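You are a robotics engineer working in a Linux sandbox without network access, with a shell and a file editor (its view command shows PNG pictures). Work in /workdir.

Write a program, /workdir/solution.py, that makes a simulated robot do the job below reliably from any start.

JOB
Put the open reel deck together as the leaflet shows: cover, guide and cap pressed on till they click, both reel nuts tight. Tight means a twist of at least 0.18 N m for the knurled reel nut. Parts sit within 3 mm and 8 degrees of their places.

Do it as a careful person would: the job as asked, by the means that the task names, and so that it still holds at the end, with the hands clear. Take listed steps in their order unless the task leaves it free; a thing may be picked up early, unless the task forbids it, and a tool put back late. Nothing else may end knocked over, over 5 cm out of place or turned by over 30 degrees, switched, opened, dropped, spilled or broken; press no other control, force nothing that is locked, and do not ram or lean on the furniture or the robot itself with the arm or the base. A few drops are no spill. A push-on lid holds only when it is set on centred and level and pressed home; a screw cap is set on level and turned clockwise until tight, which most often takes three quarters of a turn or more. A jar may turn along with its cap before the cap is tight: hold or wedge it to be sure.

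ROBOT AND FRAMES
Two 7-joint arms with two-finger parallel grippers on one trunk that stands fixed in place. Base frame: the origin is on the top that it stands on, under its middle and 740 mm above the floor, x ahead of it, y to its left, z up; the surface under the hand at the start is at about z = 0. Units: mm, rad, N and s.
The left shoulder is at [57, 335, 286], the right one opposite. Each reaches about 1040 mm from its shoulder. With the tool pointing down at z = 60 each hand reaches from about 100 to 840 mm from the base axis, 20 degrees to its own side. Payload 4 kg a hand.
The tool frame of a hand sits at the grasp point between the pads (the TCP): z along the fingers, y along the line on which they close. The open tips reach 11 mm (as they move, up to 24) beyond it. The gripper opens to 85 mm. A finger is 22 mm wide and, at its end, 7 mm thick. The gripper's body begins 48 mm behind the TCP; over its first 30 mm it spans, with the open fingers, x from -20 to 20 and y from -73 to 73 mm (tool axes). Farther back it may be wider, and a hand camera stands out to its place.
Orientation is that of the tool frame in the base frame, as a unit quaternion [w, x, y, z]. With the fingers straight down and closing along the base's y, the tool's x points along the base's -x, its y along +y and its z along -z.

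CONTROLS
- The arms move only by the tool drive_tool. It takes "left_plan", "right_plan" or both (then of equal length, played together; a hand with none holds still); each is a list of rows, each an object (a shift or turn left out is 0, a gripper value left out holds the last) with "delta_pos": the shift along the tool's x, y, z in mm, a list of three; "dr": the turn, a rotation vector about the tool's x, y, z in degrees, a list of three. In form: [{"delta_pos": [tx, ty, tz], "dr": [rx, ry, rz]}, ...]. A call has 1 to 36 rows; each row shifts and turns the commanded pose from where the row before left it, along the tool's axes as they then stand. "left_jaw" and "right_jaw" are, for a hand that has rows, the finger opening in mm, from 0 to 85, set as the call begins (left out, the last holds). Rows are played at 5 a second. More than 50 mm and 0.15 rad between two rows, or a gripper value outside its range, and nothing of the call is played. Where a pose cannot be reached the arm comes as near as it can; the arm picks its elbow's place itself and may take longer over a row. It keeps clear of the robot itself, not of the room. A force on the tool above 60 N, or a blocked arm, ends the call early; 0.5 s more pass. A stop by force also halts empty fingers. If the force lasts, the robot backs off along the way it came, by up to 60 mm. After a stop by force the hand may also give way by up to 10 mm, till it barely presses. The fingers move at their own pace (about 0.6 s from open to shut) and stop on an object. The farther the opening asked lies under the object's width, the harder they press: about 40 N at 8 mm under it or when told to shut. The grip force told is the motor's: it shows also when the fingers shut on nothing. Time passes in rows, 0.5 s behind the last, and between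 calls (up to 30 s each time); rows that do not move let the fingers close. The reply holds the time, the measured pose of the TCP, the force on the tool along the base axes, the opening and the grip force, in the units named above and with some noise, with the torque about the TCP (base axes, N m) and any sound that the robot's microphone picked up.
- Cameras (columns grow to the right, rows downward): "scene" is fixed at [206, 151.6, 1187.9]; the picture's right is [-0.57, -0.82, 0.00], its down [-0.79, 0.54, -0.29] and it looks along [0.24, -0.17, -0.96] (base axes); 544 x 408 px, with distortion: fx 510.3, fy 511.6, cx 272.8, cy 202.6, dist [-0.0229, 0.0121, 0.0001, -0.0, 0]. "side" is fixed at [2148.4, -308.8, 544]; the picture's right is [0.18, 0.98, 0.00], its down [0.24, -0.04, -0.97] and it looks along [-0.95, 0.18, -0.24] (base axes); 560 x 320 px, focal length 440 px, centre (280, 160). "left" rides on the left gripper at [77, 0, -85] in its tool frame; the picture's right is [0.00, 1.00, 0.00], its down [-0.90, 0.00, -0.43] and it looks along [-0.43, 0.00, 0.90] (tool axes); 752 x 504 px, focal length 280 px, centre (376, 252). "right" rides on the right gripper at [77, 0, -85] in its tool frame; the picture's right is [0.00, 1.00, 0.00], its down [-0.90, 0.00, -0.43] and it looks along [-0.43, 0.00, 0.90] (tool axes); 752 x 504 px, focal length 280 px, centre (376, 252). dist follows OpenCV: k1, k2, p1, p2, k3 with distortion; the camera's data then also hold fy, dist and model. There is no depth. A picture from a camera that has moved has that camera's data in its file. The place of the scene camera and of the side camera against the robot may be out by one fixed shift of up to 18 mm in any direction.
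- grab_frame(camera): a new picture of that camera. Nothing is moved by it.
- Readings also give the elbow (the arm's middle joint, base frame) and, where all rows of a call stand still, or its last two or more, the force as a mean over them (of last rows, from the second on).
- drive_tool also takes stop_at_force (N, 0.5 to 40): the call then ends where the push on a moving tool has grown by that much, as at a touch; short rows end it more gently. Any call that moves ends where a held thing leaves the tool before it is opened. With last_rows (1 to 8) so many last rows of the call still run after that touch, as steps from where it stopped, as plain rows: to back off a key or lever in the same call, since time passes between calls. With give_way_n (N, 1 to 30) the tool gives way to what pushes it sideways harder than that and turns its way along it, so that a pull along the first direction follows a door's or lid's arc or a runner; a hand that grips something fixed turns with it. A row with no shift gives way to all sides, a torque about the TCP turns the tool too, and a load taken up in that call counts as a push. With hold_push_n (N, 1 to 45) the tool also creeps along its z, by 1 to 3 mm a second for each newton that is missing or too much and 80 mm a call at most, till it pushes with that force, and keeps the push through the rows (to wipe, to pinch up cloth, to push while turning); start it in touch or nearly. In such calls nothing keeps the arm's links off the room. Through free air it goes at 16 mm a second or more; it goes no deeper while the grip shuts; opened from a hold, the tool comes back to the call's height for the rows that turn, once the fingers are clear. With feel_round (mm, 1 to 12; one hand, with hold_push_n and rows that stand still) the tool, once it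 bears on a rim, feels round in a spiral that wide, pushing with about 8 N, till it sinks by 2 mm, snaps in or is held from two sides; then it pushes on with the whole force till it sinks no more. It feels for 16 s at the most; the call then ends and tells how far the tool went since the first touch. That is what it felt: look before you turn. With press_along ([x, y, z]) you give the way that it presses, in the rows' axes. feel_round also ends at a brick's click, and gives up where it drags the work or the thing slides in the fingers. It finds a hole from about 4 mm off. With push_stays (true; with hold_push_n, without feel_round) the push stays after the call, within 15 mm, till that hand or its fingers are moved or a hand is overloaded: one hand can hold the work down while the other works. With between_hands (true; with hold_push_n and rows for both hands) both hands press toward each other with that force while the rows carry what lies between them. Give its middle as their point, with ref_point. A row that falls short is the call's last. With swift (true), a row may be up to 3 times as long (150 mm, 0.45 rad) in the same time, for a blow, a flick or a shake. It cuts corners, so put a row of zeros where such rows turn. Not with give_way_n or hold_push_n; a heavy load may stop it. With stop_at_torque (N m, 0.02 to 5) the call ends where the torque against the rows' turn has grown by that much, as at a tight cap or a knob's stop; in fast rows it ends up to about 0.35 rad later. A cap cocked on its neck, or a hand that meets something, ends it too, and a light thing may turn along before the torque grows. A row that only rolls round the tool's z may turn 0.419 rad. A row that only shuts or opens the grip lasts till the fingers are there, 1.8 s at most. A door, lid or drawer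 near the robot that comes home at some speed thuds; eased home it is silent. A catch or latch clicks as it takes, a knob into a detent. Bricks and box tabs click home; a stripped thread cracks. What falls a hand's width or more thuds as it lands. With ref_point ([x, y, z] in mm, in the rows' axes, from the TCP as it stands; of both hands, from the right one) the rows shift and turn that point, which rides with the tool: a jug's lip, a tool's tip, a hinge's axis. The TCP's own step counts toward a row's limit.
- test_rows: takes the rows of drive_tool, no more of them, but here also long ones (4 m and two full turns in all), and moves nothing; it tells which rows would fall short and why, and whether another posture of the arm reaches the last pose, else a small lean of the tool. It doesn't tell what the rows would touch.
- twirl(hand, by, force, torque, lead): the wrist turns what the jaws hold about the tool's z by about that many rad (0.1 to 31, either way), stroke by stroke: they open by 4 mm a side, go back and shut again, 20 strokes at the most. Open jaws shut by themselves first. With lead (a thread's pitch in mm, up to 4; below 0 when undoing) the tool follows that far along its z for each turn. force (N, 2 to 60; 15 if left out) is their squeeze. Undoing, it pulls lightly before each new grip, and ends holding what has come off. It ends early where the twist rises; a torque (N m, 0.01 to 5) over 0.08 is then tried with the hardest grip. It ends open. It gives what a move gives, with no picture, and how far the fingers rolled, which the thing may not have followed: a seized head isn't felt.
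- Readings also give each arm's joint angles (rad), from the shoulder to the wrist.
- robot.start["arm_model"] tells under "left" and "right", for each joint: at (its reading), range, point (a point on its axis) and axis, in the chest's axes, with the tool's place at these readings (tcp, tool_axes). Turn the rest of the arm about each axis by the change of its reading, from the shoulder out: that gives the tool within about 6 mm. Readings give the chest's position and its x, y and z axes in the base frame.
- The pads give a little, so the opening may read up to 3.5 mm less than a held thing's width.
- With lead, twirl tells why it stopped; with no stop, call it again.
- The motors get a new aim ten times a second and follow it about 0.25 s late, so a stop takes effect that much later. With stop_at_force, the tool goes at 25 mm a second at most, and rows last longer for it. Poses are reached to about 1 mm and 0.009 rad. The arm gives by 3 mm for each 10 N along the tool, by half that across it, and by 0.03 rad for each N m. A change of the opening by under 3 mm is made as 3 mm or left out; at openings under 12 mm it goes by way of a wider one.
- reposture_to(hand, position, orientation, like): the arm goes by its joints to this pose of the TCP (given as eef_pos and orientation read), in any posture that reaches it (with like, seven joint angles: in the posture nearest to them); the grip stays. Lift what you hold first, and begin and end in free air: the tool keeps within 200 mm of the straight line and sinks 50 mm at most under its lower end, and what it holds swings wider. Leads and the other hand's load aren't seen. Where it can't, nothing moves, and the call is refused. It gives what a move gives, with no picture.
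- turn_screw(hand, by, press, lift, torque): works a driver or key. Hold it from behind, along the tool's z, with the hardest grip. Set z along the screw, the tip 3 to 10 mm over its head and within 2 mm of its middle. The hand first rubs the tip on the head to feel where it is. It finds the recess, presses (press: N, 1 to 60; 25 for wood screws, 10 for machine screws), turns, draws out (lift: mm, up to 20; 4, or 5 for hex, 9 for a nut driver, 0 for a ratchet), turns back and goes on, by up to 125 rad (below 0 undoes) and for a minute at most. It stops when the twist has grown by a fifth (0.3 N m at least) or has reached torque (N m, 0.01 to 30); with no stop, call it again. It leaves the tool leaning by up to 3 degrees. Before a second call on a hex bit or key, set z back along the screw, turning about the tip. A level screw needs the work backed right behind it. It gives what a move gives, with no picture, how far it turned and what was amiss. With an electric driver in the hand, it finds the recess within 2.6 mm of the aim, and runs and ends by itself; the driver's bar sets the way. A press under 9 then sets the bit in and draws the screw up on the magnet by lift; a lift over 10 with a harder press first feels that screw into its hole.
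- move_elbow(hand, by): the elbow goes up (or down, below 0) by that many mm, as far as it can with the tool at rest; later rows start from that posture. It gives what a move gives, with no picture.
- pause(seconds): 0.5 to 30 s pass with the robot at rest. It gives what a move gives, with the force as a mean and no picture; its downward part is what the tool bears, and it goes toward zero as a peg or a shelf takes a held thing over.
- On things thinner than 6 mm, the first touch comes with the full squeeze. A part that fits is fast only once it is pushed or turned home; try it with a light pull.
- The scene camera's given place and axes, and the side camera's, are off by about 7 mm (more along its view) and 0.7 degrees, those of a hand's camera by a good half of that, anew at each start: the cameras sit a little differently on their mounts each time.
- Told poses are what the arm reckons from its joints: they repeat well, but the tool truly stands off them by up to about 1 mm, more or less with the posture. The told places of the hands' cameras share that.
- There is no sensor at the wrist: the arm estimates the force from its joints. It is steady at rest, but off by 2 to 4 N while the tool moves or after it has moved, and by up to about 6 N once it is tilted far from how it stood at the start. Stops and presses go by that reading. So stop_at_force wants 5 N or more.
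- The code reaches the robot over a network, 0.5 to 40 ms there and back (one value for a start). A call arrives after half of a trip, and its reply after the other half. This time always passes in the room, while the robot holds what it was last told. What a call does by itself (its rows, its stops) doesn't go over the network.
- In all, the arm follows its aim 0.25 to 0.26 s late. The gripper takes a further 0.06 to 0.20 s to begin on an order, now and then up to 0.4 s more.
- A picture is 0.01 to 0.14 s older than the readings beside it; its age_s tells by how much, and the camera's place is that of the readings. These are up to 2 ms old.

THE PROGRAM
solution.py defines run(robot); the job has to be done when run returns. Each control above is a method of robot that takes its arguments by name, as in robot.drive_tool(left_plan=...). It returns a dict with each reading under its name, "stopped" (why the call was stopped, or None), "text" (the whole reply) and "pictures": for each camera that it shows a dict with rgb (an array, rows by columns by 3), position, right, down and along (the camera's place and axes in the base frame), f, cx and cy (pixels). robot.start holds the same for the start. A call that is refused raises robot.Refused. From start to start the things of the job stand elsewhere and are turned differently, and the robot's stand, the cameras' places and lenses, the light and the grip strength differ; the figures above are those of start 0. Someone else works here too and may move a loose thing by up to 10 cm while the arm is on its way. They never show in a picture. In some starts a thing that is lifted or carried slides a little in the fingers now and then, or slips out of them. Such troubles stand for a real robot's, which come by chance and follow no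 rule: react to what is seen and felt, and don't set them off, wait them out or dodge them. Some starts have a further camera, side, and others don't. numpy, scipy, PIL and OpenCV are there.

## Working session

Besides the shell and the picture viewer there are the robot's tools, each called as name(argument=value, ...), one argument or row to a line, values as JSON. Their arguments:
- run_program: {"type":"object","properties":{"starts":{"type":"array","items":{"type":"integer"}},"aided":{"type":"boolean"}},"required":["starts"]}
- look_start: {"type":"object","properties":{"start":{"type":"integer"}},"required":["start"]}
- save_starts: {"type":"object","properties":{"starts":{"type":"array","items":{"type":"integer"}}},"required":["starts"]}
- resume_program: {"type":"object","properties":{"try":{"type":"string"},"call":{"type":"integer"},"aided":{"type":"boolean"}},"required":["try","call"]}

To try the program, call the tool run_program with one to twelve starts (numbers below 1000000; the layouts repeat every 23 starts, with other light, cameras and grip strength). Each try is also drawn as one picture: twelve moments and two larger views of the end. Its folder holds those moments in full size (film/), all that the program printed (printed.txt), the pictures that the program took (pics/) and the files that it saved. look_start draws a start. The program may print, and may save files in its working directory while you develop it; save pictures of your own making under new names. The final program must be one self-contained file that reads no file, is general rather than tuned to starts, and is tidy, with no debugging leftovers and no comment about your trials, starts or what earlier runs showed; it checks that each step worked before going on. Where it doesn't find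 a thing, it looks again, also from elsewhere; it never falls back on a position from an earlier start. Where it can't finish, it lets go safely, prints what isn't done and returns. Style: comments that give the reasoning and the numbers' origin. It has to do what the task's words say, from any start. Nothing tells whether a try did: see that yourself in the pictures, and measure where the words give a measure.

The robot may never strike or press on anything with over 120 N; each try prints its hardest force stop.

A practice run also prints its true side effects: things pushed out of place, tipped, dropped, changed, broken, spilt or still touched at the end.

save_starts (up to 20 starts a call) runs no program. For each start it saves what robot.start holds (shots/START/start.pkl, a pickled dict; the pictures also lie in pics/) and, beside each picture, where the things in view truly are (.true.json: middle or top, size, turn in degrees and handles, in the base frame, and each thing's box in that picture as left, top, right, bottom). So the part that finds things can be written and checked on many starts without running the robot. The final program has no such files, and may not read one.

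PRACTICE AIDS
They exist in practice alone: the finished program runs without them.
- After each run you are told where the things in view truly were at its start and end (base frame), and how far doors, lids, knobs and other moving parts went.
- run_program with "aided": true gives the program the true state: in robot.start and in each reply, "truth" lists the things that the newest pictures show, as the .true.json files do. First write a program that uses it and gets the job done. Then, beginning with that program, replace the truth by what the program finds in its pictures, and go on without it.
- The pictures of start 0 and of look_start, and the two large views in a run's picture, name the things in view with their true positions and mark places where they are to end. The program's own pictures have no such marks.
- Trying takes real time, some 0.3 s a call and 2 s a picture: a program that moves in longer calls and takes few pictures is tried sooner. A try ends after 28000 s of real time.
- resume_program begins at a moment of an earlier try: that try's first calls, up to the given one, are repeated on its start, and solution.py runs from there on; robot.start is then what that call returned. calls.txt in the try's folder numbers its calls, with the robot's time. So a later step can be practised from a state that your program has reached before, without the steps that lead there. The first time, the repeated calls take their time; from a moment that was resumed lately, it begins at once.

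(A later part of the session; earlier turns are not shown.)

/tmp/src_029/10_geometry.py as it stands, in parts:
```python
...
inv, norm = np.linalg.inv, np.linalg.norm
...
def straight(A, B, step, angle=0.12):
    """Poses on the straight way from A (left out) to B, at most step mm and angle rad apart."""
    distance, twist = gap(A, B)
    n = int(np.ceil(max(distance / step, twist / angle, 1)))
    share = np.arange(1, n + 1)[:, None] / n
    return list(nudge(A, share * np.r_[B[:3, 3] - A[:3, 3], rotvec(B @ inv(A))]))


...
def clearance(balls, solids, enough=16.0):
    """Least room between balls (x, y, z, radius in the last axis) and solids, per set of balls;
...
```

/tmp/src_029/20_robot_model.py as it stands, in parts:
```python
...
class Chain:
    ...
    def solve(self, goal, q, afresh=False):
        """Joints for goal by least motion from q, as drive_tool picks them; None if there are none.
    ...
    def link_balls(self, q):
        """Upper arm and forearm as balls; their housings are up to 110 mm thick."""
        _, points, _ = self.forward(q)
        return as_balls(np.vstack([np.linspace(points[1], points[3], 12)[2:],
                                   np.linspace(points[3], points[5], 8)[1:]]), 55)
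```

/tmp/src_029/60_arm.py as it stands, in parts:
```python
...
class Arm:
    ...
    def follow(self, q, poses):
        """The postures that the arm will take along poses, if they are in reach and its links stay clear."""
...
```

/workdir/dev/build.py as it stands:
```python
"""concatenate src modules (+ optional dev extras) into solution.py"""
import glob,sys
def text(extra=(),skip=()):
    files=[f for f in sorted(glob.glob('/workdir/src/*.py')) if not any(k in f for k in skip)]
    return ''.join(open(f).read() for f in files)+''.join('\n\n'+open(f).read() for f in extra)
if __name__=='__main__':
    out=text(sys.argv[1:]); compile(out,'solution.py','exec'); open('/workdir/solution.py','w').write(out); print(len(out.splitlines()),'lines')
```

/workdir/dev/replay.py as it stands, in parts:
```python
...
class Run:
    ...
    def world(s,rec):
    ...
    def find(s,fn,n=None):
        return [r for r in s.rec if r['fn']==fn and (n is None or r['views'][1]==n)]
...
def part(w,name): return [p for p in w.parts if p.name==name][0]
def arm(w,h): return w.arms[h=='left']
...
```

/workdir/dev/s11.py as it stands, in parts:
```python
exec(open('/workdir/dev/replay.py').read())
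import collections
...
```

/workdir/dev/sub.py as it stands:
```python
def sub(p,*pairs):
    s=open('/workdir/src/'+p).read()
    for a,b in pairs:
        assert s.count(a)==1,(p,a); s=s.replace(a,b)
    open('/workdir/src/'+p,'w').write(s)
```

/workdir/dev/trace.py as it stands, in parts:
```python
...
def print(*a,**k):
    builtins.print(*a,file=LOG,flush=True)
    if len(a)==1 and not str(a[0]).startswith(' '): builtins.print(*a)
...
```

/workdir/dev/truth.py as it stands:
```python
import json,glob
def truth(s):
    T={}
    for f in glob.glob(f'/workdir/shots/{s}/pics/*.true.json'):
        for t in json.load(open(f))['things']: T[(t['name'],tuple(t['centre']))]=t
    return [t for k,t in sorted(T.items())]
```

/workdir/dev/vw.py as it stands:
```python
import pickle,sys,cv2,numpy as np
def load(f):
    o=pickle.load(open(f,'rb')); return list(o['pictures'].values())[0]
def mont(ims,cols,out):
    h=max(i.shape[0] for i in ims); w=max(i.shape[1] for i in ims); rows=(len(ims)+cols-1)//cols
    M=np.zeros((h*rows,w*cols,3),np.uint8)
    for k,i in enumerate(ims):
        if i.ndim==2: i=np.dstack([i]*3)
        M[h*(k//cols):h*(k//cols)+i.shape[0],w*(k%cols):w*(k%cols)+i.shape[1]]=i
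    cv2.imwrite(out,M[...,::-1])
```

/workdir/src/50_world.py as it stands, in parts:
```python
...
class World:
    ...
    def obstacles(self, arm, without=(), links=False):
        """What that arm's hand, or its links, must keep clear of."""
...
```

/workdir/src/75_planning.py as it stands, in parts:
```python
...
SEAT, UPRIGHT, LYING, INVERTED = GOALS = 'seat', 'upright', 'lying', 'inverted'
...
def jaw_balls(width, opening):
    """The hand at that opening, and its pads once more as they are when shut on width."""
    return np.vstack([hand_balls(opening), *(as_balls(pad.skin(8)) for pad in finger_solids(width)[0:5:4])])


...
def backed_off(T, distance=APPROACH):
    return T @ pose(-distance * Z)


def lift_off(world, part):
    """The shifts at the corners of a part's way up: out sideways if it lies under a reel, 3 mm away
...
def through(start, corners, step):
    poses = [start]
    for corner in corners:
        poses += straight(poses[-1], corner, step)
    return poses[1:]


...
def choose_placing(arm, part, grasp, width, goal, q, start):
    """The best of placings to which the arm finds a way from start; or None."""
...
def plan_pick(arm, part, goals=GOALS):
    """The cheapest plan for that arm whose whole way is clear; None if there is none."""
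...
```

```bash
cd /workdir; cat src/60_arm.py src/90_job.py
```

```text
# ---------------------------------------------------------------------------
# Moving an arm clear of everything that is known.
# ---------------------------------------------------------------------------

class Trouble(Exception):
    """A step did not go as planned."""


class GiveUp(Exception):
    """The job cannot be finished."""


class Arm:
    """One arm with its gripper and camera."""

    ROOM = 14           # mm kept between the hand and anything else on the way
    LINK_ROOM = 4       # the links' balls are roomy already

    def __init__(self, robot, hand, world):
        self.robot, self.hand, self.world = robot, hand, world
        self.chain, self.lens = Chain(robot.start, hand), Lens()
        self.deck = None            # the deck's pose by this arm's own reckoning
        self.held = None            # the part in the fingers ...
        self.in_hand = None         # ... and its pose in the tool frame
        self.snapped = False        # whether a push fit was heard to snap on, and not to pop off again
        self.note(robot.start)
        self.aim = self.T           # the commanded pose, from which the rows count
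        self.jaw = self.width

    def note(self, reply):
        w, x, y, z = reply[self.hand + '_orientation']
        self.T = pose(reply[self.hand + '_eef_pos'], Rotation.from_quat([x, y, z, w]).as_matrix())
        self.q = np.array(reply[self.hand + '_joint angles'])
        self.width, self.force = reply[self.hand + '_width'], np.array(reply[self.hand + '_ft_force'])
        self.reply = reply
        return reply

    def call(self, control, **arguments):
        try:
            reply = self.note(getattr(self.robot, control)(**arguments))
        except self.robot.Refused as refusal:
            raise Trouble(f'{control} was refused: {refusal}') from None
        for sound in re.findall('snap|pop', ''.join(re.findall('heard:.*', reply['text']))):
            self.snapped = sound == 'snap'
        if reply['stopped'] or control != 'drive_tool' or 'hold_push_n' in arguments:
            self.aim = self.T
        if self.held and self.jaw == 0 and (self.width < self.held.kind.least_width
                                            or 'left the tool' in (reply['stopped'] or '')):
            part, self.held = self.held, None
            part.lose(self.T @ self.in_hand)
            raise Trouble(f'the {part.name} left the fingers')
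        return reply

    def drive(self, poses, jaw=None, **options):
        """Play poses as rows; returns why the arm stopped early, or None."""
        if jaw is not None:
            self.jaw = options[self.hand + '_jaw'] = float(np.clip(jaw, 0, 85))
        for i in range(0, len(poses), 36):
            rows = []
            for T in poses[i:i + 36]:
                step, self.aim = inv(self.aim) @ T, T
                rows.append({'delta_pos': step[:3, 3].tolist(), 'dr': (rotvec(step) / DEG).tolist()})
            stopped = self.call('drive_tool', **{self.hand + '_plan': rows}, **options)['stopped']
            if stopped:
                return stopped
        return None

    def grip(self, jaw):
        """Set the opening and wait for the fingers, which may start 0.6 s late."""
        self.drive([self.aim] * 3, jaw)

    def shut(self):
        self.drive([self.aim] * 6, 0)

    def release(self, opening):
        """Open the fingers and draw them straight back."""
        if self.held:
            self.held.lose(self.T @ self.in_hand)
        self.held = None
        self.grip(opening)
        self.glide(backed_off(self.aim))

    def glide(self, goal, step=12, **options):
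        return self.drive(straight(self.aim, goal, step), **options)

    def trim(self, goal, within=0.4):
        """Even out what is left between the measured pose and goal, in free air."""
        for _ in range(3):
            distance, angle = gap(self.T, goal)
            if distance < within and angle < within / 50:
                return
            if distance > 2 or angle > 0.02:
                self.aim = self.T
                self.glide(goal)
            else:
                self.drive([self.aim @ inv(self.T) @ goal] * 2)
                self.aim = goal

    def look(self):
        picture = self.robot.grab_frame(camera=self.hand)['pictures'][self.hand]
        return View(picture, self.lens, finger_solids(self.width))

    # -- planning

    def balls(self):
        hand = hand_balls(round(self.width))
        return np.vstack([hand, balls_at(self.in_hand, self.held.kind.balls)]) if self.held else hand

    def as_solids(self):
        """This arm as an obstacle for the other one."""
        _, points, _ = self.chain.forward(self.q)
        spine = [points[1], points[3], points[5], place(self.T, 0, 0, 25)]
        return [Solid(frame((a + b) / 2, b - a), (r, r, norm(b - a) / 2 + 30), True)
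                for a, b, r in zip(spine, spine[1:], (65, 65, 110))]

    def follow(self, q, poses):
        """The postures that the arm will take along poses, if they are in reach and its links stay clear."""
        postures = []
        for T in poses:
            q = self.chain.solve(T, q)
            if q is None:
                return None
            postures.append(q)
        links = np.array([self.chain.link_balls(q) for q in postures])
        return postures if clearance(links, self.world.obstacles(self, links=True)).min() > self.LINK_ROOM else None

    def raised(self, T, height):
        """T lifted to that height, and drawn in or out as far as the arm's reach asks."""
        T = pose(Z * max(0, height - T[2, 3])) @ T
        out = self.chain.reach(T)
        level = np.sqrt(max(np.clip(norm(out), *REACH) ** 2 - out[2] ** 2, 1e4))
        return pose(unit(out * (1, 1, 0)) * (level - norm(out[:2]))) @ T

    def route(self, goal, q=None, start=None, balls=None, solids=None):
        """Poses to goal: up, across by the joints, down; as low as is clear. None if no way is."""
        q, start = (self.q, self.aim) if q is None else (q, start)
        balls = self.balls() if balls is None else balls
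        solids = solids or self.world.obstacles(self)
        ends = clearance(balls_at(np.array([start, goal]), balls), solids)
        step = 22 if self.held else 40
        for height in (0, 120, 160, 210, 280, 350):
            a, b = self.raised(start, height), self.raised(goal, height)
            up = self.follow(q, straight(start, a, step))
            far = self.chain.posture(b)
            if up is None or far is None:
                continue
            n = int(np.abs(far - up[-1]).max() / 0.05) + 2
            across = [self.chain.forward(q)[0] for q in np.linspace(up[-1], far, n)[1:-1]]
            fine = [start]
            for T in [a, *across, b, goal]:
                fine += straight(fine[-1], T, 8, 0.04)
            fine = np.array(fine)
            # Near the ends the way may be as narrow as the ends themselves are.
            away = [norm(fine[:, :3, 3] - T[:3, 3], axis=1) for T in (start, goal)]
            need = np.minimum(self.ROOM, np.minimum(*(e - 0.7 + 0.1 * d for e, d in zip(ends, away))))
            if (clearance(balls_at(fine[::2], balls), solids) < need[::2]).any():
                continue
            path = eased(fine, step)
            if self.follow(q, path):
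                return path
        return None

    def travel(self, *goals):
        """Go through free air to the first of goals to which there is a way; from the rest pose, if need be."""
        path = next(filter(None, map(self.route, goals)), None)
        if path is None:
            self.retire()
            path = next(filter(None, map(self.route, goals)), None)
        if path is None:
            raise Trouble(f'the {self.hand} arm finds no clear way')
        stopped = self.drive(path + path[-1:] * 3)      # still rows, for the arm to come to rest
        if stopped:
            raise Trouble(stopped)
        self.trim(path[-1], 2)

    def straighten(self, goal):
        """Go to goal by the joints, with the elbow up: least-motion moves let it wander off."""
        q = self.chain.posture(goal)
        if q is not None:
            x, y, z, w = Rotation.from_matrix(goal[:3, :3]).as_quat()
            self.call('reposture_to', hand=self.hand, position=goal[:3, 3].tolist(),
                      orientation=[w, x, y, z], like=q.tolist())

    def rest_pose(self):
        """High, turned out to the arm's own side and with the wrist's roll in mid range."""
        out = turn(Z, np.sign(self.chain.shoulder[1]) * 25 * DEG)[:3, 0]
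        return frame((self.chain.shoulder * (1, 1, 0) + 400 * out + 370 * Z), -Z, out)

    def retire(self):
        """Go to the rest pose; if no planned way leads there, straight up and then by the joints."""
        rest = self.rest_pose()
        if gap(self.T, rest)[0] < 20:
            return
        path = self.route(rest)
        if path is None or self.drive(path):
            self.glide(self.raised(self.T, rest[2, 3]), 25, stop_at_force=20)
        if path is None or abs(self.q[2]) > 0.2 or gap(self.T, rest)[0] > 20:
            self.straighten(rest)

    def viewpoints(self, target, distance, earlier=(), slant=10, fresh_roll=False, along=None):
        """Poses within reach from which the camera sees target above the fingers, the best first:
        with nothing in between, hardly farther than distance, about slant degrees off the vertical,
        from another side than the earlier views, and near at hand."""
        polar, azimuth, roll, farther = grid(np.array([1, 15, 28, 42, 55]) * DEG, *[np.arange(0, 360, 30) * DEG] * 2,
                                             [0, 45, 100]).T
        toward = np.column_stack([np.sin(polar) * np.cos(azimuth), np.sin(polar) * np.sin(azimuth), np.cos(polar)])
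        eyes = target + (distance + farther)[:, None] * toward
        poses = frame(eyes, -toward) @ turn(Z, roll) @ inv(CAMERA_IN_TOOL @ turn(X, 10 * DEG))
        out = self.chain.reach(poses)
        cost = (np.abs(polar / DEG - slant) / 12 + 3 * (1 + poses[:, 2, 2]) + farther / 25
                - 0.3 * poses[:, :3, 0] @ self.T[:3, 0] - 0.3 * (poses[:, :3, 0] * unit(out)).sum(1))
        for view in earlier:
            cost += 2.5 * np.maximum(0, 1 - norm(toward - unit(view.T[:3, 3] - target), axis=1) / 0.6)
            if fresh_roll:
                cost += 2 * np.maximum(0, poses[:, :3, 1] @ view.T[:3, 0]) ** 2
        if along is not None:
            cost += 12 * (0.6 - np.abs(toward @ along)).clip(0)
        blinds = [solid for solid in self.world.blinds() if solid.distance(*target) > 0]
        for point in target + grid([-7, 7], [-7, 7], [0]):
            cost += 2.5 * np.any([solid.entry(point, eyes - point) < 1 for solid in blinds], 0)
        cost[(norm(out, axis=1) < REACH[0]) | (norm(out, axis=1) > REACH[1])] = np.inf
        balls, solids = self.balls(), self.world.obstacles(self)
        for i in cheapest(cost):
            if clearance(balls_at(poses[i], balls), solids, 30) > self.ROOM + 6:
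                q = self.chain.posture(poses[i])
                if q is not None and abs(q[6]) < 2.7 and abs(q[5]) > 0.15 and self.follow(q, [poses[i]]):
                    yield poses[i]

    def take_turn(self):
        """Only one arm is over the table at a time."""
        for other in self.world.arms:
            if other is not self:
                other.retire()

    def look_at(self, target, distance, earlier=(), **wishes):
        self.take_turn()
        self.travel(*itertools.islice(self.viewpoints(target, distance, earlier, **wishes), 20))
        return self.look()


def eased(poses, step):
    """Pick rows from closely spaced poses, at most step mm apart and gentler at both ends."""
    cost = np.cumsum([0] + [max(d / step, a / 0.11) for d, a in map(gap, poses[:-1], poses[1:])])
    rows, last = [], 0
    while last < len(poses) - 1:
        pace = min(1, 0.3 + 0.4 * min(cost[last], cost[-1] - cost[last]))
        last = max(last + 1, np.searchsorted(cost, cost[last] + pace, 'right') - 1)
        rows.append(poses[last])
    return rows


# ---------------------------------------------------------------------------
# The job.
# ---------------------------------------------------------------------------

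def measure(arm, part):
    """Have that arm take a close look of its own at the part, for each arm reckons a little differently."""
    arm.take_turn()
    if part.seen_by is not arm and not inspect(arm, part, part.T, expected=part.seen_by is not None):
        part.lose(part.T)
        raise Trouble(f'the {part.name} is not where it was')


def measured_plan(arm, part, goals):
    measure(arm, part)
    return plan_pick(arm, part, goals)


def best_plan(world, part, goals=GOALS):
    """The nearer arm's plan, unless that is dear and the other arm has a cheaper one."""
    first, second = sorted(world.arms_near(part.T[:3, 3]), key=lambda arm: arm is not part.seen_by)
    plan = measured_plan(first, part, goals)
    if plan and plan.cost < 7:
        return plan
    second.take_turn()
    other = plan_pick(second, part, goals)
    if other and (plan is None or other.cost < plan.cost - 2):
        return measured_plan(second, part, goals) or measured_plan(first, part, goals)
    return plan and measured_plan(first, part, goals)


def next_part(world):
    """The part whose turn it is. Within a step, a reel that lies on the deck goes first, for it is
    under the other one's place."""
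    waiting = [part for part in world.parts if not part.fitted]
    return min(waiting, key=lambda part: (part.step, part.T is None or part.T[2, 3] < PLATE), default=None)


def carry_out(plan, part):
    """Pick the part and deliver it; if that keeps failing, set it down for a fresh grip."""
    pick(plan, part)
    for _ in range(3):
        try:
            return deliver(plan.arm, plan)
        except Trouble as trouble:
            if plan.arm.held is None:
                raise
            print(f'{trouble}; trying again')
    plan.goal = UPRIGHT
    deliver(plan.arm, plan)


def make_room(world, part):
    """No hand gets at the part. One after the other: try the grips that have failed once more; move
    a reel that is beside it onto the deck; allow grips with next to no room; draw it elsewhere."""
    if part.shunned:
        part.shunned = []
        return
    for reel in world.known([part]):
        if reel.kind is REEL and not reel.fitted and reel.T[2, 3] < PLATE and gap(reel.T, part.T)[0] < 160:
            if plan := best_plan(world, reel, [UPRIGHT]):
                return carry_out(plan, reel)
    part.cornered = not part.cornered
    if not part.cornered:
        for arm in world.arms_near(part.T[:3, 3]):
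            arm.take_turn()
            if plan_drag(arm, part):
                measure(arm, part)
                if way := plan_drag(arm, part):
                    return drag(arm, part, *way)
        part.disbelieve()
        raise Trouble(f'no hand gets at the {part.name}')


def advance(world, part, attempt):
    """One action for the sake of that part. If it sits loose on its post, it is by turns made fast
    as it is, and taken off and put on again."""
    if part.T is None:
        track_down(world, part)
    if attempt % 2 == 0 and (part.seat.clicks or part.kind is NUT) and part.is_near_seat(world.deck, part.seat.entered):
        make_fast(part.seen_by or world.arms_near(part.T[:3, 3])[0], part)
    elif plan := best_plan(world, part):
        carry_out(plan, part)
    else:
        make_room(world, part)


def let_go(world):
    """Set down whatever a hand still holds, gently and where it is."""
    for arm in world.arms:
        if arm.held:
            with contextlib.suppress(Trouble):
                arm.glide(pose(-(arm.T @ arm.in_hand)[2, 3] * Z) @ arm.aim, 4, stop_at_force=TOUCH)
            arm.release(arm.width + 10)


def run(robot):
    world = World()
    world.arms = [Arm(robot, hand, world) for hand in ('right', 'left')]
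    try:
        survey(robot, world)
        picks = collections.Counter()
        while part := next_part(world):
            picks[part] += 1
            if picks[part] > 14:
                raise GiveUp(f'the {part.name} could not be fitted')
            try:
                advance(world, part, picks[part])
            except Trouble as trouble:
                print(f'{trouble}; trying again')
                let_go(world)
    except (GiveUp, Trouble) as trouble:
        print(trouble)
    for arm in world.arms:
        with contextlib.suppress(Trouble):
            arm.retire()
    missing = [part.name for part in world.parts if not part.fitted]
    print('Not done: ' + ', '.join(missing) if missing else 'The deck is put together.')
```

```bash
cd /workdir; cat src/00_head.py; cat dev/trace.py dev/replay.py dev/digest.sh; grep -n -B12 -A12 "no way to put" runs/033_start303/log.txt | head -80
```

```text
"""Put the open reel deck together as its leaflet shows: head cover; pinch roller and tape guide;
roller cap; platters; reels; reel nuts.

The hand cameras find the deck, and with it their own mounts, and then the parts. Each part is
measured from close by just before it is taken, measured again in the fingers, felt onto its post,
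pressed till it snaps or screwed till it is tight, and looked at in its seat. A part that has been
moved or has slipped is searched for, and one that can't be fitted in the grip at hand is set down
on the deck's plate and taken anew.

Units are mm, rad and N, and degrees where it says so.
"""
import pickle, time, copy
import builtins
LOG=open('log.txt','w')
def print(*a,**k):
    builtins.print(*a,file=LOG,flush=True)
    if len(a)==1 and not str(a[0]).startswith(' '): builtins.print(*a)
np.set_printoptions(precision=1,suppress=True,linewidth=200)
KINDS={'head cover':COVER,'rubber pinch roller':ROLLER,'brass tape guide':GUIDE,'roller cap':CAP,'reel platter':PLATTER,'knurled reel nut':NUT,'silver tape reel':REEL,'empty red reel':REEL}
S=dict(hole=0,truth=None,n=0,rec=[],views=[],t0=time.process_time())
def tilt(T): return round(np.degrees(np.arccos(np.clip(T[2,2],-1,1))))
def vs(part,T):
    c=[t for t in S['truth'] or [] if KINDS.get(t['name']) is part.kind and (part.kind is not REEL or part.name[:3] in t['name'])]
    if not c or T is None: return ''
    t=min(c,key=lambda t:norm(np.array(t['centre'])-T[:3,3])); return f"true-est {np.array(t['centre'])-T[:3,3]} tilt {t['tilt']}"
def state(world):
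    return dict(deck=world.deck,leaflet=world.leaflet,boards=list(world.boards),parts=[(p.T,p.fitted,p.last_seen,list(p.shunned)) for p in world.parts],
      arms=[dict(deck=a.deck,mount=a.lens.mount,gains=a.lens.gains,T=a.T,aim=a.aim,q=a.q,width=a.width,jaw=a.jaw,held=a.held and a.held.name,in_hand=a.in_hand) for a in world.arms])
_look=Arm.look
def look(self):
    r=self.robot.grab_frame(camera=self.hand); S['truth']=r.get('truth'); S['n']+=1; p=r['pictures'][self.hand]
    S['views'].append(dict(picture={k:v for k,v in p.items() if k!='rgb'},hand=self.hand,width=self.width,truth=S['truth']))
    return View(p,self.lens,finger_solids(self.width))
Arm.look=look
def wrap(name,after,record=False):
    f=globals()[name]
    def g(*a,**k):
        w=a[0] if isinstance(a[0],World) else a[0].world if isinstance(a[0],Arm) else a[0].arm.world if isinstance(a[0],Plan) else None
        n=S['n']; st=state(w) if record else None
        try: r=f(*a,**k)
        finally:
            if record: S['rec'].append(dict(fn=name,state=st,views=(n,S['n']),args=[x.name if isinstance(x,Part) else x.hand if isinstance(x,Arm) else x if isinstance(x,np.ndarray) else None for x in a]))
        after(r,*a,**k); return r
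    globals()[name]=g
def now(arm): return f"t{arm.reply['time']:.0f} #{S['n']}"
def rel(arm,part): P=inv(arm.deck@part.seat.T)@arm.T@arm.in_hand; return f'{P[:3,3]} F {arm.force}'
_s=sightings
def sightings(world,part,spots,views,ways,count=1):
    t=time.process_time(); r=_s(world,part,spots,views,ways,count); S['last']=[float(round(float(s),2)) for _,s in r]
    if count>1:
        S['rec'].append(dict(fn='sightings',state=state(world),views=(S['n']-2,S['n']),args=[part.name,spots.mean(0)]))
        print('  search',part.name,spots.mean(0)[:2],S['last'],r and vs(part,r[0][0]),f"#{S['n']} cpu {time.process_time()-t:.0f}")
    return r
_h=open_end
def open_end(*a):
    r=_h(*a); S['hole']=round(r,1); return r
_ts=take_stock
def take_stock(w,*a):
    keep=S['last']; before=[p.T for p in w.parts]; _ts(w,*a); S['last']=keep
    for p,T in zip(w.parts,before):
        if T is not None and p.T is not None and gap(T,p.T)[0]>4: print('   neighbour moved',p.name,round(gap(T,p.T)[0]),vs(p,p.T))
wrap('inspect',lambda r,arm,part,T,**k:print(f"  inspect {arm.hand[0]} {part.name} {r} {S['last']} n{S['n']-S['rec'][-1]['views'][0]}",*([f"shift {gap(T,part.T)[0]:.1f} tilt {tilt(part.T)}",f"hole {S['hole']}"*(part.kind in(CAP,GUIDE,COVER))] if r else []),vs(part,part.T if r else T),now(arm)),True)
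wrap('plan_pick',lambda r,arm,part,goals=None:print(f'{part.name}: {arm.hand}',r and f"{r.goal} pitch {180-tilt(r.grasp)} w {r.width:.0f}/{r.opening:.0f} cost {r.cost:.0f}"),True)
_ll=last_look
def last_look(arm,part):
    T=part.T; r=_ll(arm,part)
    if not r or gap(T,part.T)[0]>1.2: print('  last look',r,part.T[:3,3]-T[:3,3],vs(part,part.T),now(arm))
    return r
wrap('last_look',lambda *a:None,True)
_ch=check_hold
def check_hold(arm,view):
    G=arm.in_hand; S['part']=arm.held; _ch(arm,view)
    print(f'  hold w {arm.width} d {arm.in_hand[:3,3]-G[:3,3]} r {np.degrees(rotvec(arm.in_hand@inv(G)))}',vs(arm.held,arm.T@arm.in_hand),now(arm))
wrap('check_hold',lambda *a:None,True)
wrap('check_deck',lambda r,arm,view:print('  deck NOT SEEN' if r is None else f'  deck d {place(inv(arm.deck@arm.held.seat.T)@r@arm.deck@arm.held.seat.T,0,0,0)[:2]}'))
wrap('lower',lambda r,arm,goal,P:print(f'  lower {goal}',(inv(P)@arm.T@arm.in_hand)[:3,3] if goal!=SEAT else rel(arm,S['part']),'touch'*bool(arm.reply['stopped'])))
wrap('push_down',lambda r,arm,force,**k:print(f'  {"feel" if k else "push"} {force}',rel(arm,S['part']),'SNAP'*arm.snapped,(arm.reply['stopped'] or '').split('): ')[-1].split('; the comm')[0][:150]))
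_call=Arm.call
def call(self,control,**k):
    try: return _call(self,control,**k)
    finally:
        r=self.reply; heard=[l for l in r['text'].split('\n') if l.startswith('heard') and 'snap' not in l]
        if heard: print('  ',heard,now(self))
        if r['stopped'] and control!='twirl' and 'feel_round' not in k and not ('stop_at_force' in k and 'as much as was asked' in r['stopped']): print('   STOP',r['stopped'][:150],self.force,now(self))
        if control=='twirl': print('  twirl',rel(self,S['part']),r.get('fingers rolled'),r['stopped'])
Arm.call=call
wrap('survey',lambda r,robot,world:print('survey missing',[p.name for p in world.parts if p.T is None],now(world.arms[0]),'cpu',round(time.process_time()-S['t0'])))
_run=run
def run(robot):
    try: _run(robot)
    finally:
        pickle.dump(dict(rec=S['rec'],views=S['views'],start={k:v for k,v in robot.start.items() if k!='pictures'}),open('trace.pkl','wb')); print(f"cpu {round(time.process_time()-S['t0'])} pics {S['n']}")
exec(open('/workdir/dev/viz.py').read())
class Run:
    def __init__(s,name):
        s.dir=glob.glob(f'/workdir/runs/{name}')[0]; D=pickle.load(open(s.dir+'/trace.pkl','rb')); s.rec,s.views=D['rec'],D['views']
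        s.files=[(f,json.load(open(f))) for f in sorted(glob.glob(s.dir+'/pics/*_left.json')+glob.glob(s.dir+'/pics/*_right.json')) if '/000_' not in f]
        s.start=pickle.load(open('/workdir/shots/0/start.pkl','rb')) if 'start' not in D else D['start']
    def world(s,rec):
        st=rec['state']; w=World(); w.deck,w.leaflet,w.boards=st['deck'],st['leaflet'],list(st['boards'])
        for p,(T,f,l,sh) in zip(w.parts,st['parts']): p.T,p.fitted,p.last_seen,p.shunned=T,f,l,sh
        class R: start=s.start
        w.arms=[Arm(R,h,w) for h in ('right','left')]
        for a,d in zip(w.arms,st['arms']):
            a.lens.mount,a.lens.gains=d['mount'],d['gains']
            for k in ('deck','T','aim','q','width','jaw','in_hand'): setattr(a,k,d[k])
            a.held=part(w,d['held']) if d['held'] else None
        return w
    def view(s,w,i):
        r=s.views[i]; pos=np.array(r['picture']['position'])
        c=[(abs(k-i),f) for k,(f,j) in enumerate(s.files) if norm(np.array(j['position'])-pos)<0.15]
        rgb=cv2.imread(min(c)[1].replace('.json','.png'))[...,::-1]
        v=View({**r['picture'],'rgb':rgb},arm(w,r['hand']).lens,finger_solids(r['width'])); v.truth=r['truth']; return v
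    def find(s,fn,n=None):
        return [r for r in s.rec if r['fn']==fn and (n is None or r['views'][1]==n)]
    def case(s,fn,n):
        r=s.find(fn,n)[0]; return s.load(r)
    def load(s,r):
        w=s.world(r); a,b=r['views']; views=[s.view(w,i) for i in range(min(a,b-1),b)]
        return w,[arm(w,x) if isinstance(x,str) and x in('left','right') else part(w,x) if isinstance(x,str) else x for x in r['args']],views
def part(w,name): return [p for p in w.parts if p.name==name][0]
def arm(w,h): return w.arms[h=='left']
def label(im,t): cv2.putText(im,str(t),(2,12),0,0.42,(255,255,0)); return im
#!/bin/bash
# unusual events of a batch
for d in /workdir/runs/$1_start*; do [ -f $d/log.txt ] || continue; o=$(sed -n '/survey missing/,$p' $d/log.txt | grep -E "missing \['|False|STOP|heard|trying|NOT|(left|right) None$|drag" | grep -v "held thing left" | cut -c1-150); [ -n "$o" ] && echo "== ${d##*/}" && echo "$o"; done
63-  inspect r roller cap True [1.09] n2 shift 3.5 tilt 0 hole -2.2 true-est [-1.7 -1.3  1. ] tilt 0 t468 #58
64-roller cap: right seat pitch 0 w 19/35 cost 2
65-  hold w 18.9 d [0.  0.1 1.5] r [ 0.  0. -0.] true-est [0.5 0.6 2.1] tilt 1 t497 #60
66-  deck d [-0.5 -0.2]
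67-  lower seat [ 0.2 -0.2  4.6] F [-0.5 -0.4  0.5] touch
68-  feel 10 [-3.1 -1.1 -2.3] F [ 0.8 -0.8  1. ] SNAP it sank and bears again, or is held from two sides
69-  inspect r roller cap True [1.02] n2 shift 0.9 tilt 0 hole -1.4 true-est [-0.6 -1.  -0.3] tilt 0 t518 #62
70-  inspect r supply platter True [1.06] n2 shift 1.2 tilt 12  true-est [-1.  -1.5  1. ] tilt 12 t529 #64
71-supply platter: right seat pitch 45 w 52/68 cost 7
72-supply platter: left seat pitch 15 w 52/68 cost 4
73-  inspect l supply platter True [1.13] n2 shift 2.6 tilt 12  true-est [ 0.9 -0.4 -0.3] tilt 12 t547 #66
74-supply platter: left seat pitch 15 w 52/68 cost 4
75:there is no way to put the supply platter down; trying again
76:there is no way to put the supply platter down; trying again
77:there is no way to put the supply platter down; trying again
78:there is no way to put the supply platter down; trying again
79-  search supply platter [ 202.7 -321.4] [1.04, 0.21] true-est [-2.1 -1.1  0.1] tilt 12 #69 cpu 1
80-  inspect r supply platter True [0.98] n2 shift 1.1 tilt 13  true-est [-1.8 -0.2 -0.6] tilt 12 t597 #71
81-supply platter: right seat pitch 45 w 52/68 cost 7
82-supply platter: left seat pitch 15 w 52/68 cost 4
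83-  inspect l supply platter True [1.12] n2 shift 1.9 tilt 12  true-est [ 0.   0.  -0.3] tilt 12 t619 #73
84-supply platter: left seat pitch 15 w 52/68 cost 4
85-  hold w 51.6 d [ 0.2  0.2 -1.1] r [-0.   0.1  0. ] true-est [ 0.5 -0.4 -0.7] tilt 1 t642 #75
86-  deck d [0.7 0.7]
87-  lower seat [0.9 0.5 0.6] F [-1.2 -0.4 -0.6] touch
88-  inspect l supply platter True [0.88] n2 shift 0.8 tilt 0  true-est [ 0.  -1.  -0.3] tilt 0 t662 #77
89-  inspect l take-up platter True [1.11] n2 shift 1.1 tilt 11  true-est [ 0.3 -0.8 -0.5] tilt 12 t673 #79
90-take-up platter: left seat pitch 15 w 52/68 cost 5
```

```bash
cd /workdir; ls runs/033_start303 | head; grep -n "" runs/033_start303/calls.txt | awk -F'[ :]+' '{print}' | grep -E " (5[3-8][0-9])\.[0-9]" | cut -c1-220 | head -50; head -c 600 dev/viz.py
```

```text
calls.txt
film
film.png
log.txt
pics
printed.txt
solution.py
trace.pkl
226:226 535.0 s drive_tool
227:227 543.0 s drive_tool
228:228 543.7 s drive_tool
229:229 543.7 s grab_frame
230:230 546.7 s drive_tool
231:231 546.8 s grab_frame
232:232 549.2 s drive_tool
233:233 553.8 s drive_tool
234:234 553.8 s grab_frame
235:235 555.0 s drive_tool
236:236 555.9 s drive_tool
237:237 557.8 s drive_tool
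238:238 560.0 s drive_tool
239:239 562.5 s drive_tool
240:240 567.0 s drive_tool
241:241 568.3 s drive_tool
242:242 569.6 s drive_tool
243:243 576.8 s drive_tool
244:244 578.0 s reposture_to
245:245 581.9 s drive_tool
246:246 582.0 s grab_frame
247:247 587.6 s drive_tool
248:248 587.6 s grab_frame
import sys; sys.path.insert(0,'/workdir/dev')
import build,time,pickle,glob,json; exec(build.text(skip=['90_']))
from vw import mont
from truth import truth
np.set_printoptions(precision=2,suppress=True,linewidth=200)
def draw(view,items,k=1,im=None):
    im=cv2.resize(view.rgb,None,fx=k,fy=k,interpolation=cv2.INTER_CUBIC) if im is None else im
    for wire,T,col in items:
        px,al,w=view.outline(wire,T)
        for p,a,ww in zip(px,al,w):
            if ww>0:
                c=(p+0.5)*k-0.5; cv2.line(im,tuple(np.int32((c-a*1.5)*16)),tuple(np.int32((c+a*1.5)*16)),col,1,cv2.LINE_AA,4)
    
```

```bash
cd /workdir; cat > dev/u1.py <<'E'
exec(open('/workdir/dev/replay.py').read())
R=Run('033_start303')
for r in R.rec:
    if r['fn'] in('plan_pick','last_look') and r['views'][1] in (66,67): print(r['fn'],r['views'],r['args'])
r=[r for r in R.rec if r['fn']=='plan_pick' and r['views'][1]==66][-1]
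w=R.world(r); a=arm(w,'left'); p=part(w,'supply platter')
plan=plan_pick(a,p); print(plan.goal,plan.cost,plan.T[:3,3])
r2=R.find('last_look',67)[0]; w2=R.world(r2); a2=arm(w2,'left'); p2=part(w2,'supply platter')
print('q at last look',a2.q, a2.T[:3,3])
T=plan.T; way_up=lift_off(w2,p2); inward=straight(a2.aim,T,10); outward=through(T,way_up@T,10)
post=a2.follow(a2.q,inward+outward); print('follow',post and post[-1])
route=a.route(backed_off(T),balls=jaw_balls(plan.width,plan.opening)); post0=a.follow(a.q,route+straight(backed_off(T),T,10)+outward); print('planned',post0[len(route)-1],post0[-1])
q=a2.q
for TT in inward+outward: q=a2.chain.solve(TT,q)
print(q)
links=np.array([a2.chain.link_balls(q)]); print('links',clearance(links,w2.obstacles(a2,links=True)))
links=np.array([a2.chain.link_balls(post0[-1])]); print('links planned',clearance(links,w2.obstacles(a2,links=True)))
p2.T=None; a2.held=p2; a2.in_hand=inv(plan.grasp)
print(choose_placing(a2,p2,plan.grasp,plan.width,SEAT,q,outward[-1]))
print(choose_placing(a2,p2,plan.grasp,plan.width,SEAT,post0[-1],outward[-1]))
E
python3 dev/u1.py
```

```text
plan_pick (66, 66) ['left', 'supply platter', None]
last_look (66, 67) ['left', 'supply platter']
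seat 4.223118924794509 [ 201.41 -320.77   30.88]
q at last look [ 1.41  1.01  0.16  0.97 -0.19  1.12 -2.2 ] [ 201.7 -318.6   75.9]
follow None
planned [ 1.4   1.01  0.16  0.97 -0.18  1.12 -2.21] [ 1.41  1.02  0.16  0.95 -0.18  1.13 -2.21]
[ 1.41  1.02  0.17  0.95 -0.19  1.13 -2.21]
links [3.4]
links planned [4.2]
None
[[ -0.8    0.59  -0.   395.4 ]
 [ -0.59  -0.8    0.    -9.62]
 [  0.     0.     1.    76.96]
 [  0.     0.     0.     1.  ]]
```

```bash
cd /workdir; cat > /tmp/e.py <<'E'
exec(open('dev/sub.py').read())
sub('60_arm.py',('''        """The postures that the arm will take along poses, if they are in reach and its links stay clear."""
''','''        """The postures that the arm will take along poses, if they are in reach and its links stay
        clear. An arm that has come to stand a little too near to something has to be able to leave."""
'''),('''        links = np.array([self.chain.link_balls(q) for q in postures])
        return postures if clearance(links, self.world.obstacles(self, links=True)).min() > self.LINK_ROOM else None
''','''        links = np.array([self.chain.link_balls(q) for q in [self.q, *postures]])
        now, *room = clearance(links, self.world.obstacles(self, links=True))
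        return postures if min(room) > np.clip(now - 1.5, 0, self.LINK_ROOM) else None
'''))
E
python3 /tmp/e.py; python3 dev/u1.py; cat src/10_geometry.py src/20_robot_model.py
```

```text
plan_pick (66, 66) ['left', 'supply platter', None]
last_look (66, 67) ['left', 'supply platter']
seat 4.223118924794509 [ 201.41 -320.77   30.88]
q at last look [ 1.41  1.01  0.16  0.97 -0.19  1.12 -2.2 ] [ 201.7 -318.6   75.9]
follow [ 1.41  1.02  0.17  0.95 -0.19  1.13 -2.21]
planned [ 1.4   1.01  0.16  0.97 -0.18  1.12 -2.21] [ 1.41  1.02  0.16  0.95 -0.18  1.13 -2.21]
[ 1.41  1.02  0.17  0.95 -0.19  1.13 -2.21]
links [3.4]
links planned [4.2]
[[ -0.8    0.59  -0.   395.4 ]
 [ -0.59  -0.8    0.    -9.62]
 [  0.     0.     1.    76.96]
 [  0.     0.     0.     1.  ]]
[[ -0.8    0.59  -0.   395.4 ]
 [ -0.59  -0.8    0.    -9.62]
 [  0.     0.     1.    76.96]
 [  0.     0.     0.     1.  ]]
import collections
import contextlib
import functools
import itertools
import re

import cv2
import numpy as np
from scipy.spatial.transform import Rotation

# ---------------------------------------------------------------------------
# Geometry. A pose is a 4 x 4 matrix; most helpers also take stacks of them.
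# ---------------------------------------------------------------------------

X, Y, Z = np.eye(3)
DEG = np.pi / 180
inv, norm = np.linalg.inv, np.linalg.norm


def unit(v):
    return v / (norm(v, axis=-1, keepdims=True) + 1e-12)


def pose(p=(0, 0, 0), R=np.eye(3)):
    p = np.asarray(p, float)
    T = np.zeros(np.broadcast_shapes(p.shape[:-1], R.shape[:-2]) + (4, 4))
    T[..., :3, :3], T[..., :3, 3], T[..., 3, 3] = R, p, 1
    return T


def turn(axis, angle=1.0):
    """The pose that only turns, by angle (rad) about axis."""
    vectors = np.asarray(angle, float)[..., None] * axis
    R = Rotation.from_rotvec(vectors.reshape(-1, 3)).as_matrix()
    return pose(R=R.reshape(vectors.shape + (3,)))


def frame(p, z, x=X + 1e-3 * Y):
    """The pose at p with that z axis, and its x axis as near to x as can be."""
    z = unit(z)
    y = unit(np.cross(z, x))
    return pose(p, np.stack([np.cross(y, z), y, np.broadcast_to(z, y.shape)], -1))


def nudge(T, step):
    """T shifted by step[:3] and turned by step[3:] about its own origin, in base axes."""
    return pose(T[..., :3, 3] + step[..., :3], turn(step[..., 3:])[..., :3, :3] @ T[..., :3, :3])


def move(T, points):
    return points @ np.swapaxes(T[..., :3, :3], -1, -2) + T[..., None, :3, 3]


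def place(T, *point):
    return T[:3, :3] @ np.array(point, float) + T[:3, 3]


def rotvec(T):
    return cv2.Rodrigues(np.ascontiguousarray(T[:3, :3]))[0].ravel()


def gap(A, B):
    """Distance (mm) and angle (rad) between two poses."""
    return norm(A[:3, 3] - B[:3, 3]), norm(rotvec(inv(A) @ B))


def straight(A, B, step, angle=0.12):
    """Poses on the straight way from A (left out) to B, at most step mm and angle rad apart."""
    distance, twist = gap(A, B)
    n = int(np.ceil(max(distance / step, twist / angle, 1)))
    share = np.arange(1, n + 1)[:, None] / n
    return list(nudge(A, share * np.r_[B[:3, 3] - A[:3, 3], rotvec(B @ inv(A))]))


def grid(*ranges):
    return np.stack(np.meshgrid(*ranges, indexing='ij'), -1).reshape(-1, len(ranges))


def cheapest(cost):
    """The indices of the finite costs, the least first."""
    return np.argsort(cost)[:np.isfinite(cost).sum()]


class Solid:
    """A box, or a cylinder about its z axis: for clearances and for what hides what."""

    def __init__(self, T, half, is_round=False):
        self.T, self.half, self.is_round = T, np.asarray(half, float), is_round
        extent = np.abs(T[:3, :3]) @ self.half
        self.low, self.high, self.inward = T[:3, 3] - extent, T[:3, 3] + extent, inv(T)[:3].tolist()

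    def moved(self, T):
        return Solid(T @ self.T, self.half, self.is_round)

    def distance(self, x, y, z):
        """Signed distance of points from the surface."""
        local = [a * x + b * y + c * z + d for a, b, c, d in self.inward]
        half = self.half.tolist()
        if self.is_round:
            over = [np.sqrt(local[0] ** 2 + local[1] ** 2) - half[0], np.abs(local[2]) - half[2]]
        else:
            over = [np.abs(c) - h for c, h in zip(local, half)]
        return np.sqrt(sum(np.maximum(d, 0) ** 2 for d in over)) + np.minimum(functools.reduce(np.maximum, over), 0)

    def entry(self, origin, rays):
        """The multiple of each ray at which it enters the solid; inf where it misses."""
        o, d = (origin - self.T[:3, 3]) @ self.T[:3, :3], rays @ self.T[:3, :3] + 1e-9
        a, b = (-self.half - o) / d, (self.half - o) / d
        near, far = np.minimum(a, b).max(-1), np.maximum(a, b).min(-1)
        if self.is_round:
            flat = d[..., 0] ** 2 + d[..., 1] ** 2
            middle = -(d[..., :2] @ o[:2]) / flat
            square = middle ** 2 - (o[:2] @ o[:2] - self.half[0] ** 2) / flat
            chord = np.sqrt(np.maximum(square, 0))
            near, far = np.maximum(near, middle - chord), np.minimum(far, middle + chord)
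        return np.where((near < far) & (far > 0), near, np.inf)

    def skin(self, step):
        """Points on the surface, about step apart."""
        ticks = [np.linspace(-h, h, int(np.ceil(2 * h / step)) + 1) for h in self.half]
        points = grid(*ticks)
        points = points[np.isclose(np.abs(points), self.half).any(1)]
        if self.is_round:
            flat = points[:, :2]
            flat *= (np.abs(flat).max(1) / (norm(flat, axis=1) + 1e-9))[:, None]
        return move(self.T, points)


def box(x0, x1, y0, y1, z0, z1):
    low, high = np.array([x0, y0, z0], float), np.array([x1, y1, z1], float)
    return Solid(pose((low + high) / 2), np.abs(high - low) / 2)


def rod(x, y, radius, z0, z1):
    return Solid(pose((x, y, (z0 + z1) / 2)), (radius, radius, abs(z1 - z0) / 2), True)


def link(y0, z0, y1, z1, half_x, half_thickness):
    """A bar across x that runs from one point of the y-z plane to another."""
    a, b = np.array([0, y0, z0], float), np.array([0, y1, z1], float)
    return Solid(frame((a + b) / 2, b - a, X), (half_x, half_thickness, norm(b - a) / 2))


def clearance(balls, solids, enough=16.0):
    """Least room between balls (x, y, z, radius in the last axis) and solids, per set of balls;
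    room beyond enough isn't measured."""
    sets = balls.reshape(-1, *balls.shape[-2:])
    x, y, z, radii = np.ascontiguousarray(np.moveaxis(sets, -1, 0), np.float32)
    low = np.stack([(c - radii).min(1) for c in (x, y, z)], 1) - enough
    high = np.stack([(c + radii).max(1) for c in (x, y, z)], 1) + enough
    room = np.full(len(sets), float(enough))
    for solid in solids:
        near = np.flatnonzero(((solid.high > low) & (solid.low < high)).all(1))
        if len(near):
            room[near] = np.minimum(room[near], (solid.distance(x[near], y[near], z[near]) - radii[near]).min(1))
    return room.reshape(balls.shape[:-2])


def balls_at(T, balls):
    points = move(T, balls[:, :3])
    return np.concatenate([points, np.broadcast_to(balls[:, 3:], points.shape[:-1] + (1,))], -1)


def as_balls(points, radius=0.0):
    return np.column_stack([points, np.full(len(points), radius)])


# ---------------------------------------------------------------------------
# The robot's own shape and kinematics.
# ---------------------------------------------------------------------------

CAMERA_IN_TOOL = frame((77, 0, -85), np.array([-0.43, 0, 0.903]), Y)
WRIST = 309.5           # from the wrist's centre to the TCP, by the arm model
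REACH = (262, 700)      # shoulder to wrist: the elbow's range allows 243 to 735
FULL_REACH = 724        # where it has to be: the elbow is then still bent by 20 degrees
JOINT_MARGIN = 0.04


def tip(width):
    """How far the finger tips reach beyond the TCP: they swing on 57.5 mm links, 11 to 24 mm."""
    return np.sqrt(57.5 ** 2 - (width / 2 - 5.5) ** 2) - 33


def finger_solids(width):
    """Each finger's pad, carrier, inner link and outer links at that opening, and the palm."""
    h, t = width / 2, tip(width)
    solids = []
    for s in (1, -1):
        solids += [box(-11, 11, s * h, s * (h + 7.5), t - 38, t),
                   link(s * (h + 7.5), t - 9, s * (h + 24), t - 51, 13.5, 7),
                   link(s * (h + 7), t - 42, s * 13, -80, 19.5, 7),
                   link(s * (h + 24), t - 46, s * (55 + width / 8), -74, 19.5, 8)]
    return solids + [box(-20, 20, -30, 30, -80, -50)]


@functools.lru_cache(None)
def hand_balls(width):
    """The whole hand as balls in the tool frame: fine on the fingers, coarse behind them."""
    pads = [s.skin(6 if s.half[0] < 15 else 13) for s in finger_solids(width)]
    knuckles = [(0, y, -92, 24) for y in (-42, 0, 42)]
    body = [(0, 0, z, 46) for z in range(-120, -311, -27)]
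    cameras = [(77, 0, -88, 31), (55, 0, -115, 26), (60, 26, -170, 30), (60, -26, -170, 30)]
    return np.vstack([as_balls(np.vstack(pads)), knuckles, body, cameras])


class Chain:
    """Forward and inverse kinematics of one arm, from robot.start['arm_model']."""

    def __init__(self, start, hand):
        model = start['arm_model'][hand]
        chest = pose(start['chest position'], np.array(start['chest axes'], float).T)
        self.zero, self.limits = np.array(model['at']), np.array(model['range'])
        self.points = move(chest, np.array(model['point']))
        self.axes = unit(np.array(model['axis']) @ chest[:3, :3].T)
        tool_axes = np.array(model['tool_axes'])
        self.tool = chest @ frame(model['tcp'], tool_axes[2], tool_axes[0])
        self.shoulder = np.array([*self.points[0, :2], self.points[1, 2]])
        self.twists = np.zeros((7, 4, 4))
        self.twists[:, :3, :3] = np.cross(np.eye(3), self.axes[:, None])
        self.twists[:, :3, 3] = np.cross(self.points, self.axes)
        self.squares = self.twists @ self.twists

    def forward(self, q):
        """The tool's pose, and a point and the axis of each joint."""
        a = (q - self.zero)[:, None, None]
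        T = np.eye(4) + np.sin(a) * self.twists + (1 - np.cos(a)) * self.squares
        for i in range(1, 7):
            T[i] = T[i - 1] @ T[i]
        points = (T[:, :3, :3] @ self.points[..., None])[..., 0] + T[:, :3, 3]
        return T[6] @ self.tool, points, (T[:, :3, :3] @ self.axes[..., None])[..., 0]

    def solve(self, goal, q, afresh=False):
        """Joints for goal by least motion from q, as drive_tool picks them; None if there are none.
        Afresh, the elbow stays straight up and the hand's roll may go either way round."""
        for _ in range(40):
            T, points, axes = self.forward(q)
            error = np.r_[(goal[:3, 3] - T[:3, 3]) / 300, rotvec(goal @ inv(T))]
            if norm(error) < 1e-3:
                if afresh:
                    q[6] = (q[6] + np.pi) % (2 * np.pi) - np.pi
                inside = np.abs(q - self.limits.mean(1)) < np.ptp(self.limits, axis=1) / 2 - JOINT_MARGIN
                return q if inside.all() else None
            J = np.vstack([np.cross(axes, T[:3, 3] - points).T / 300, axes.T])
            if afresh:
                J[:, 2] = 0
            step = J.T @ np.linalg.solve(J @ J.T + 5e-4 * np.eye(6), error)
            q = q + step * min(1, 0.3 / (np.abs(step).max() + 1e-9))
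        return None

    def reach(self, T):
        """The vector from the shoulder to the wrist for tool poses T."""
        return T[..., :3, 3] - WRIST * T[..., :3, 2] - self.shoulder

    def posture(self, goal):
        """Joints for goal with the elbow straight up; None if there are none."""
        out = self.reach(goal)
        if not REACH[0] - 8 < norm(out) < FULL_REACH + 4:
            return None
        q = np.array([np.arctan2(out[1], out[0]) * self.axes[0, 2], 0.6, 0, 1.5, 0, 1.0, 0])
        T, _, axes = self.forward(q)
        q[6] = rotvec(goal @ inv(T)) @ axes[6]
        return self.solve(goal, q, afresh=True)

    def link_balls(self, q):
        """Upper arm and forearm as balls; their housings are up to 110 mm thick."""
        _, points, _ = self.forward(q)
        return as_balls(np.vstack([np.linspace(points[1], points[3], 12)[2:],
                                   np.linspace(points[3], points[5], 8)[1:]]), 55)
```

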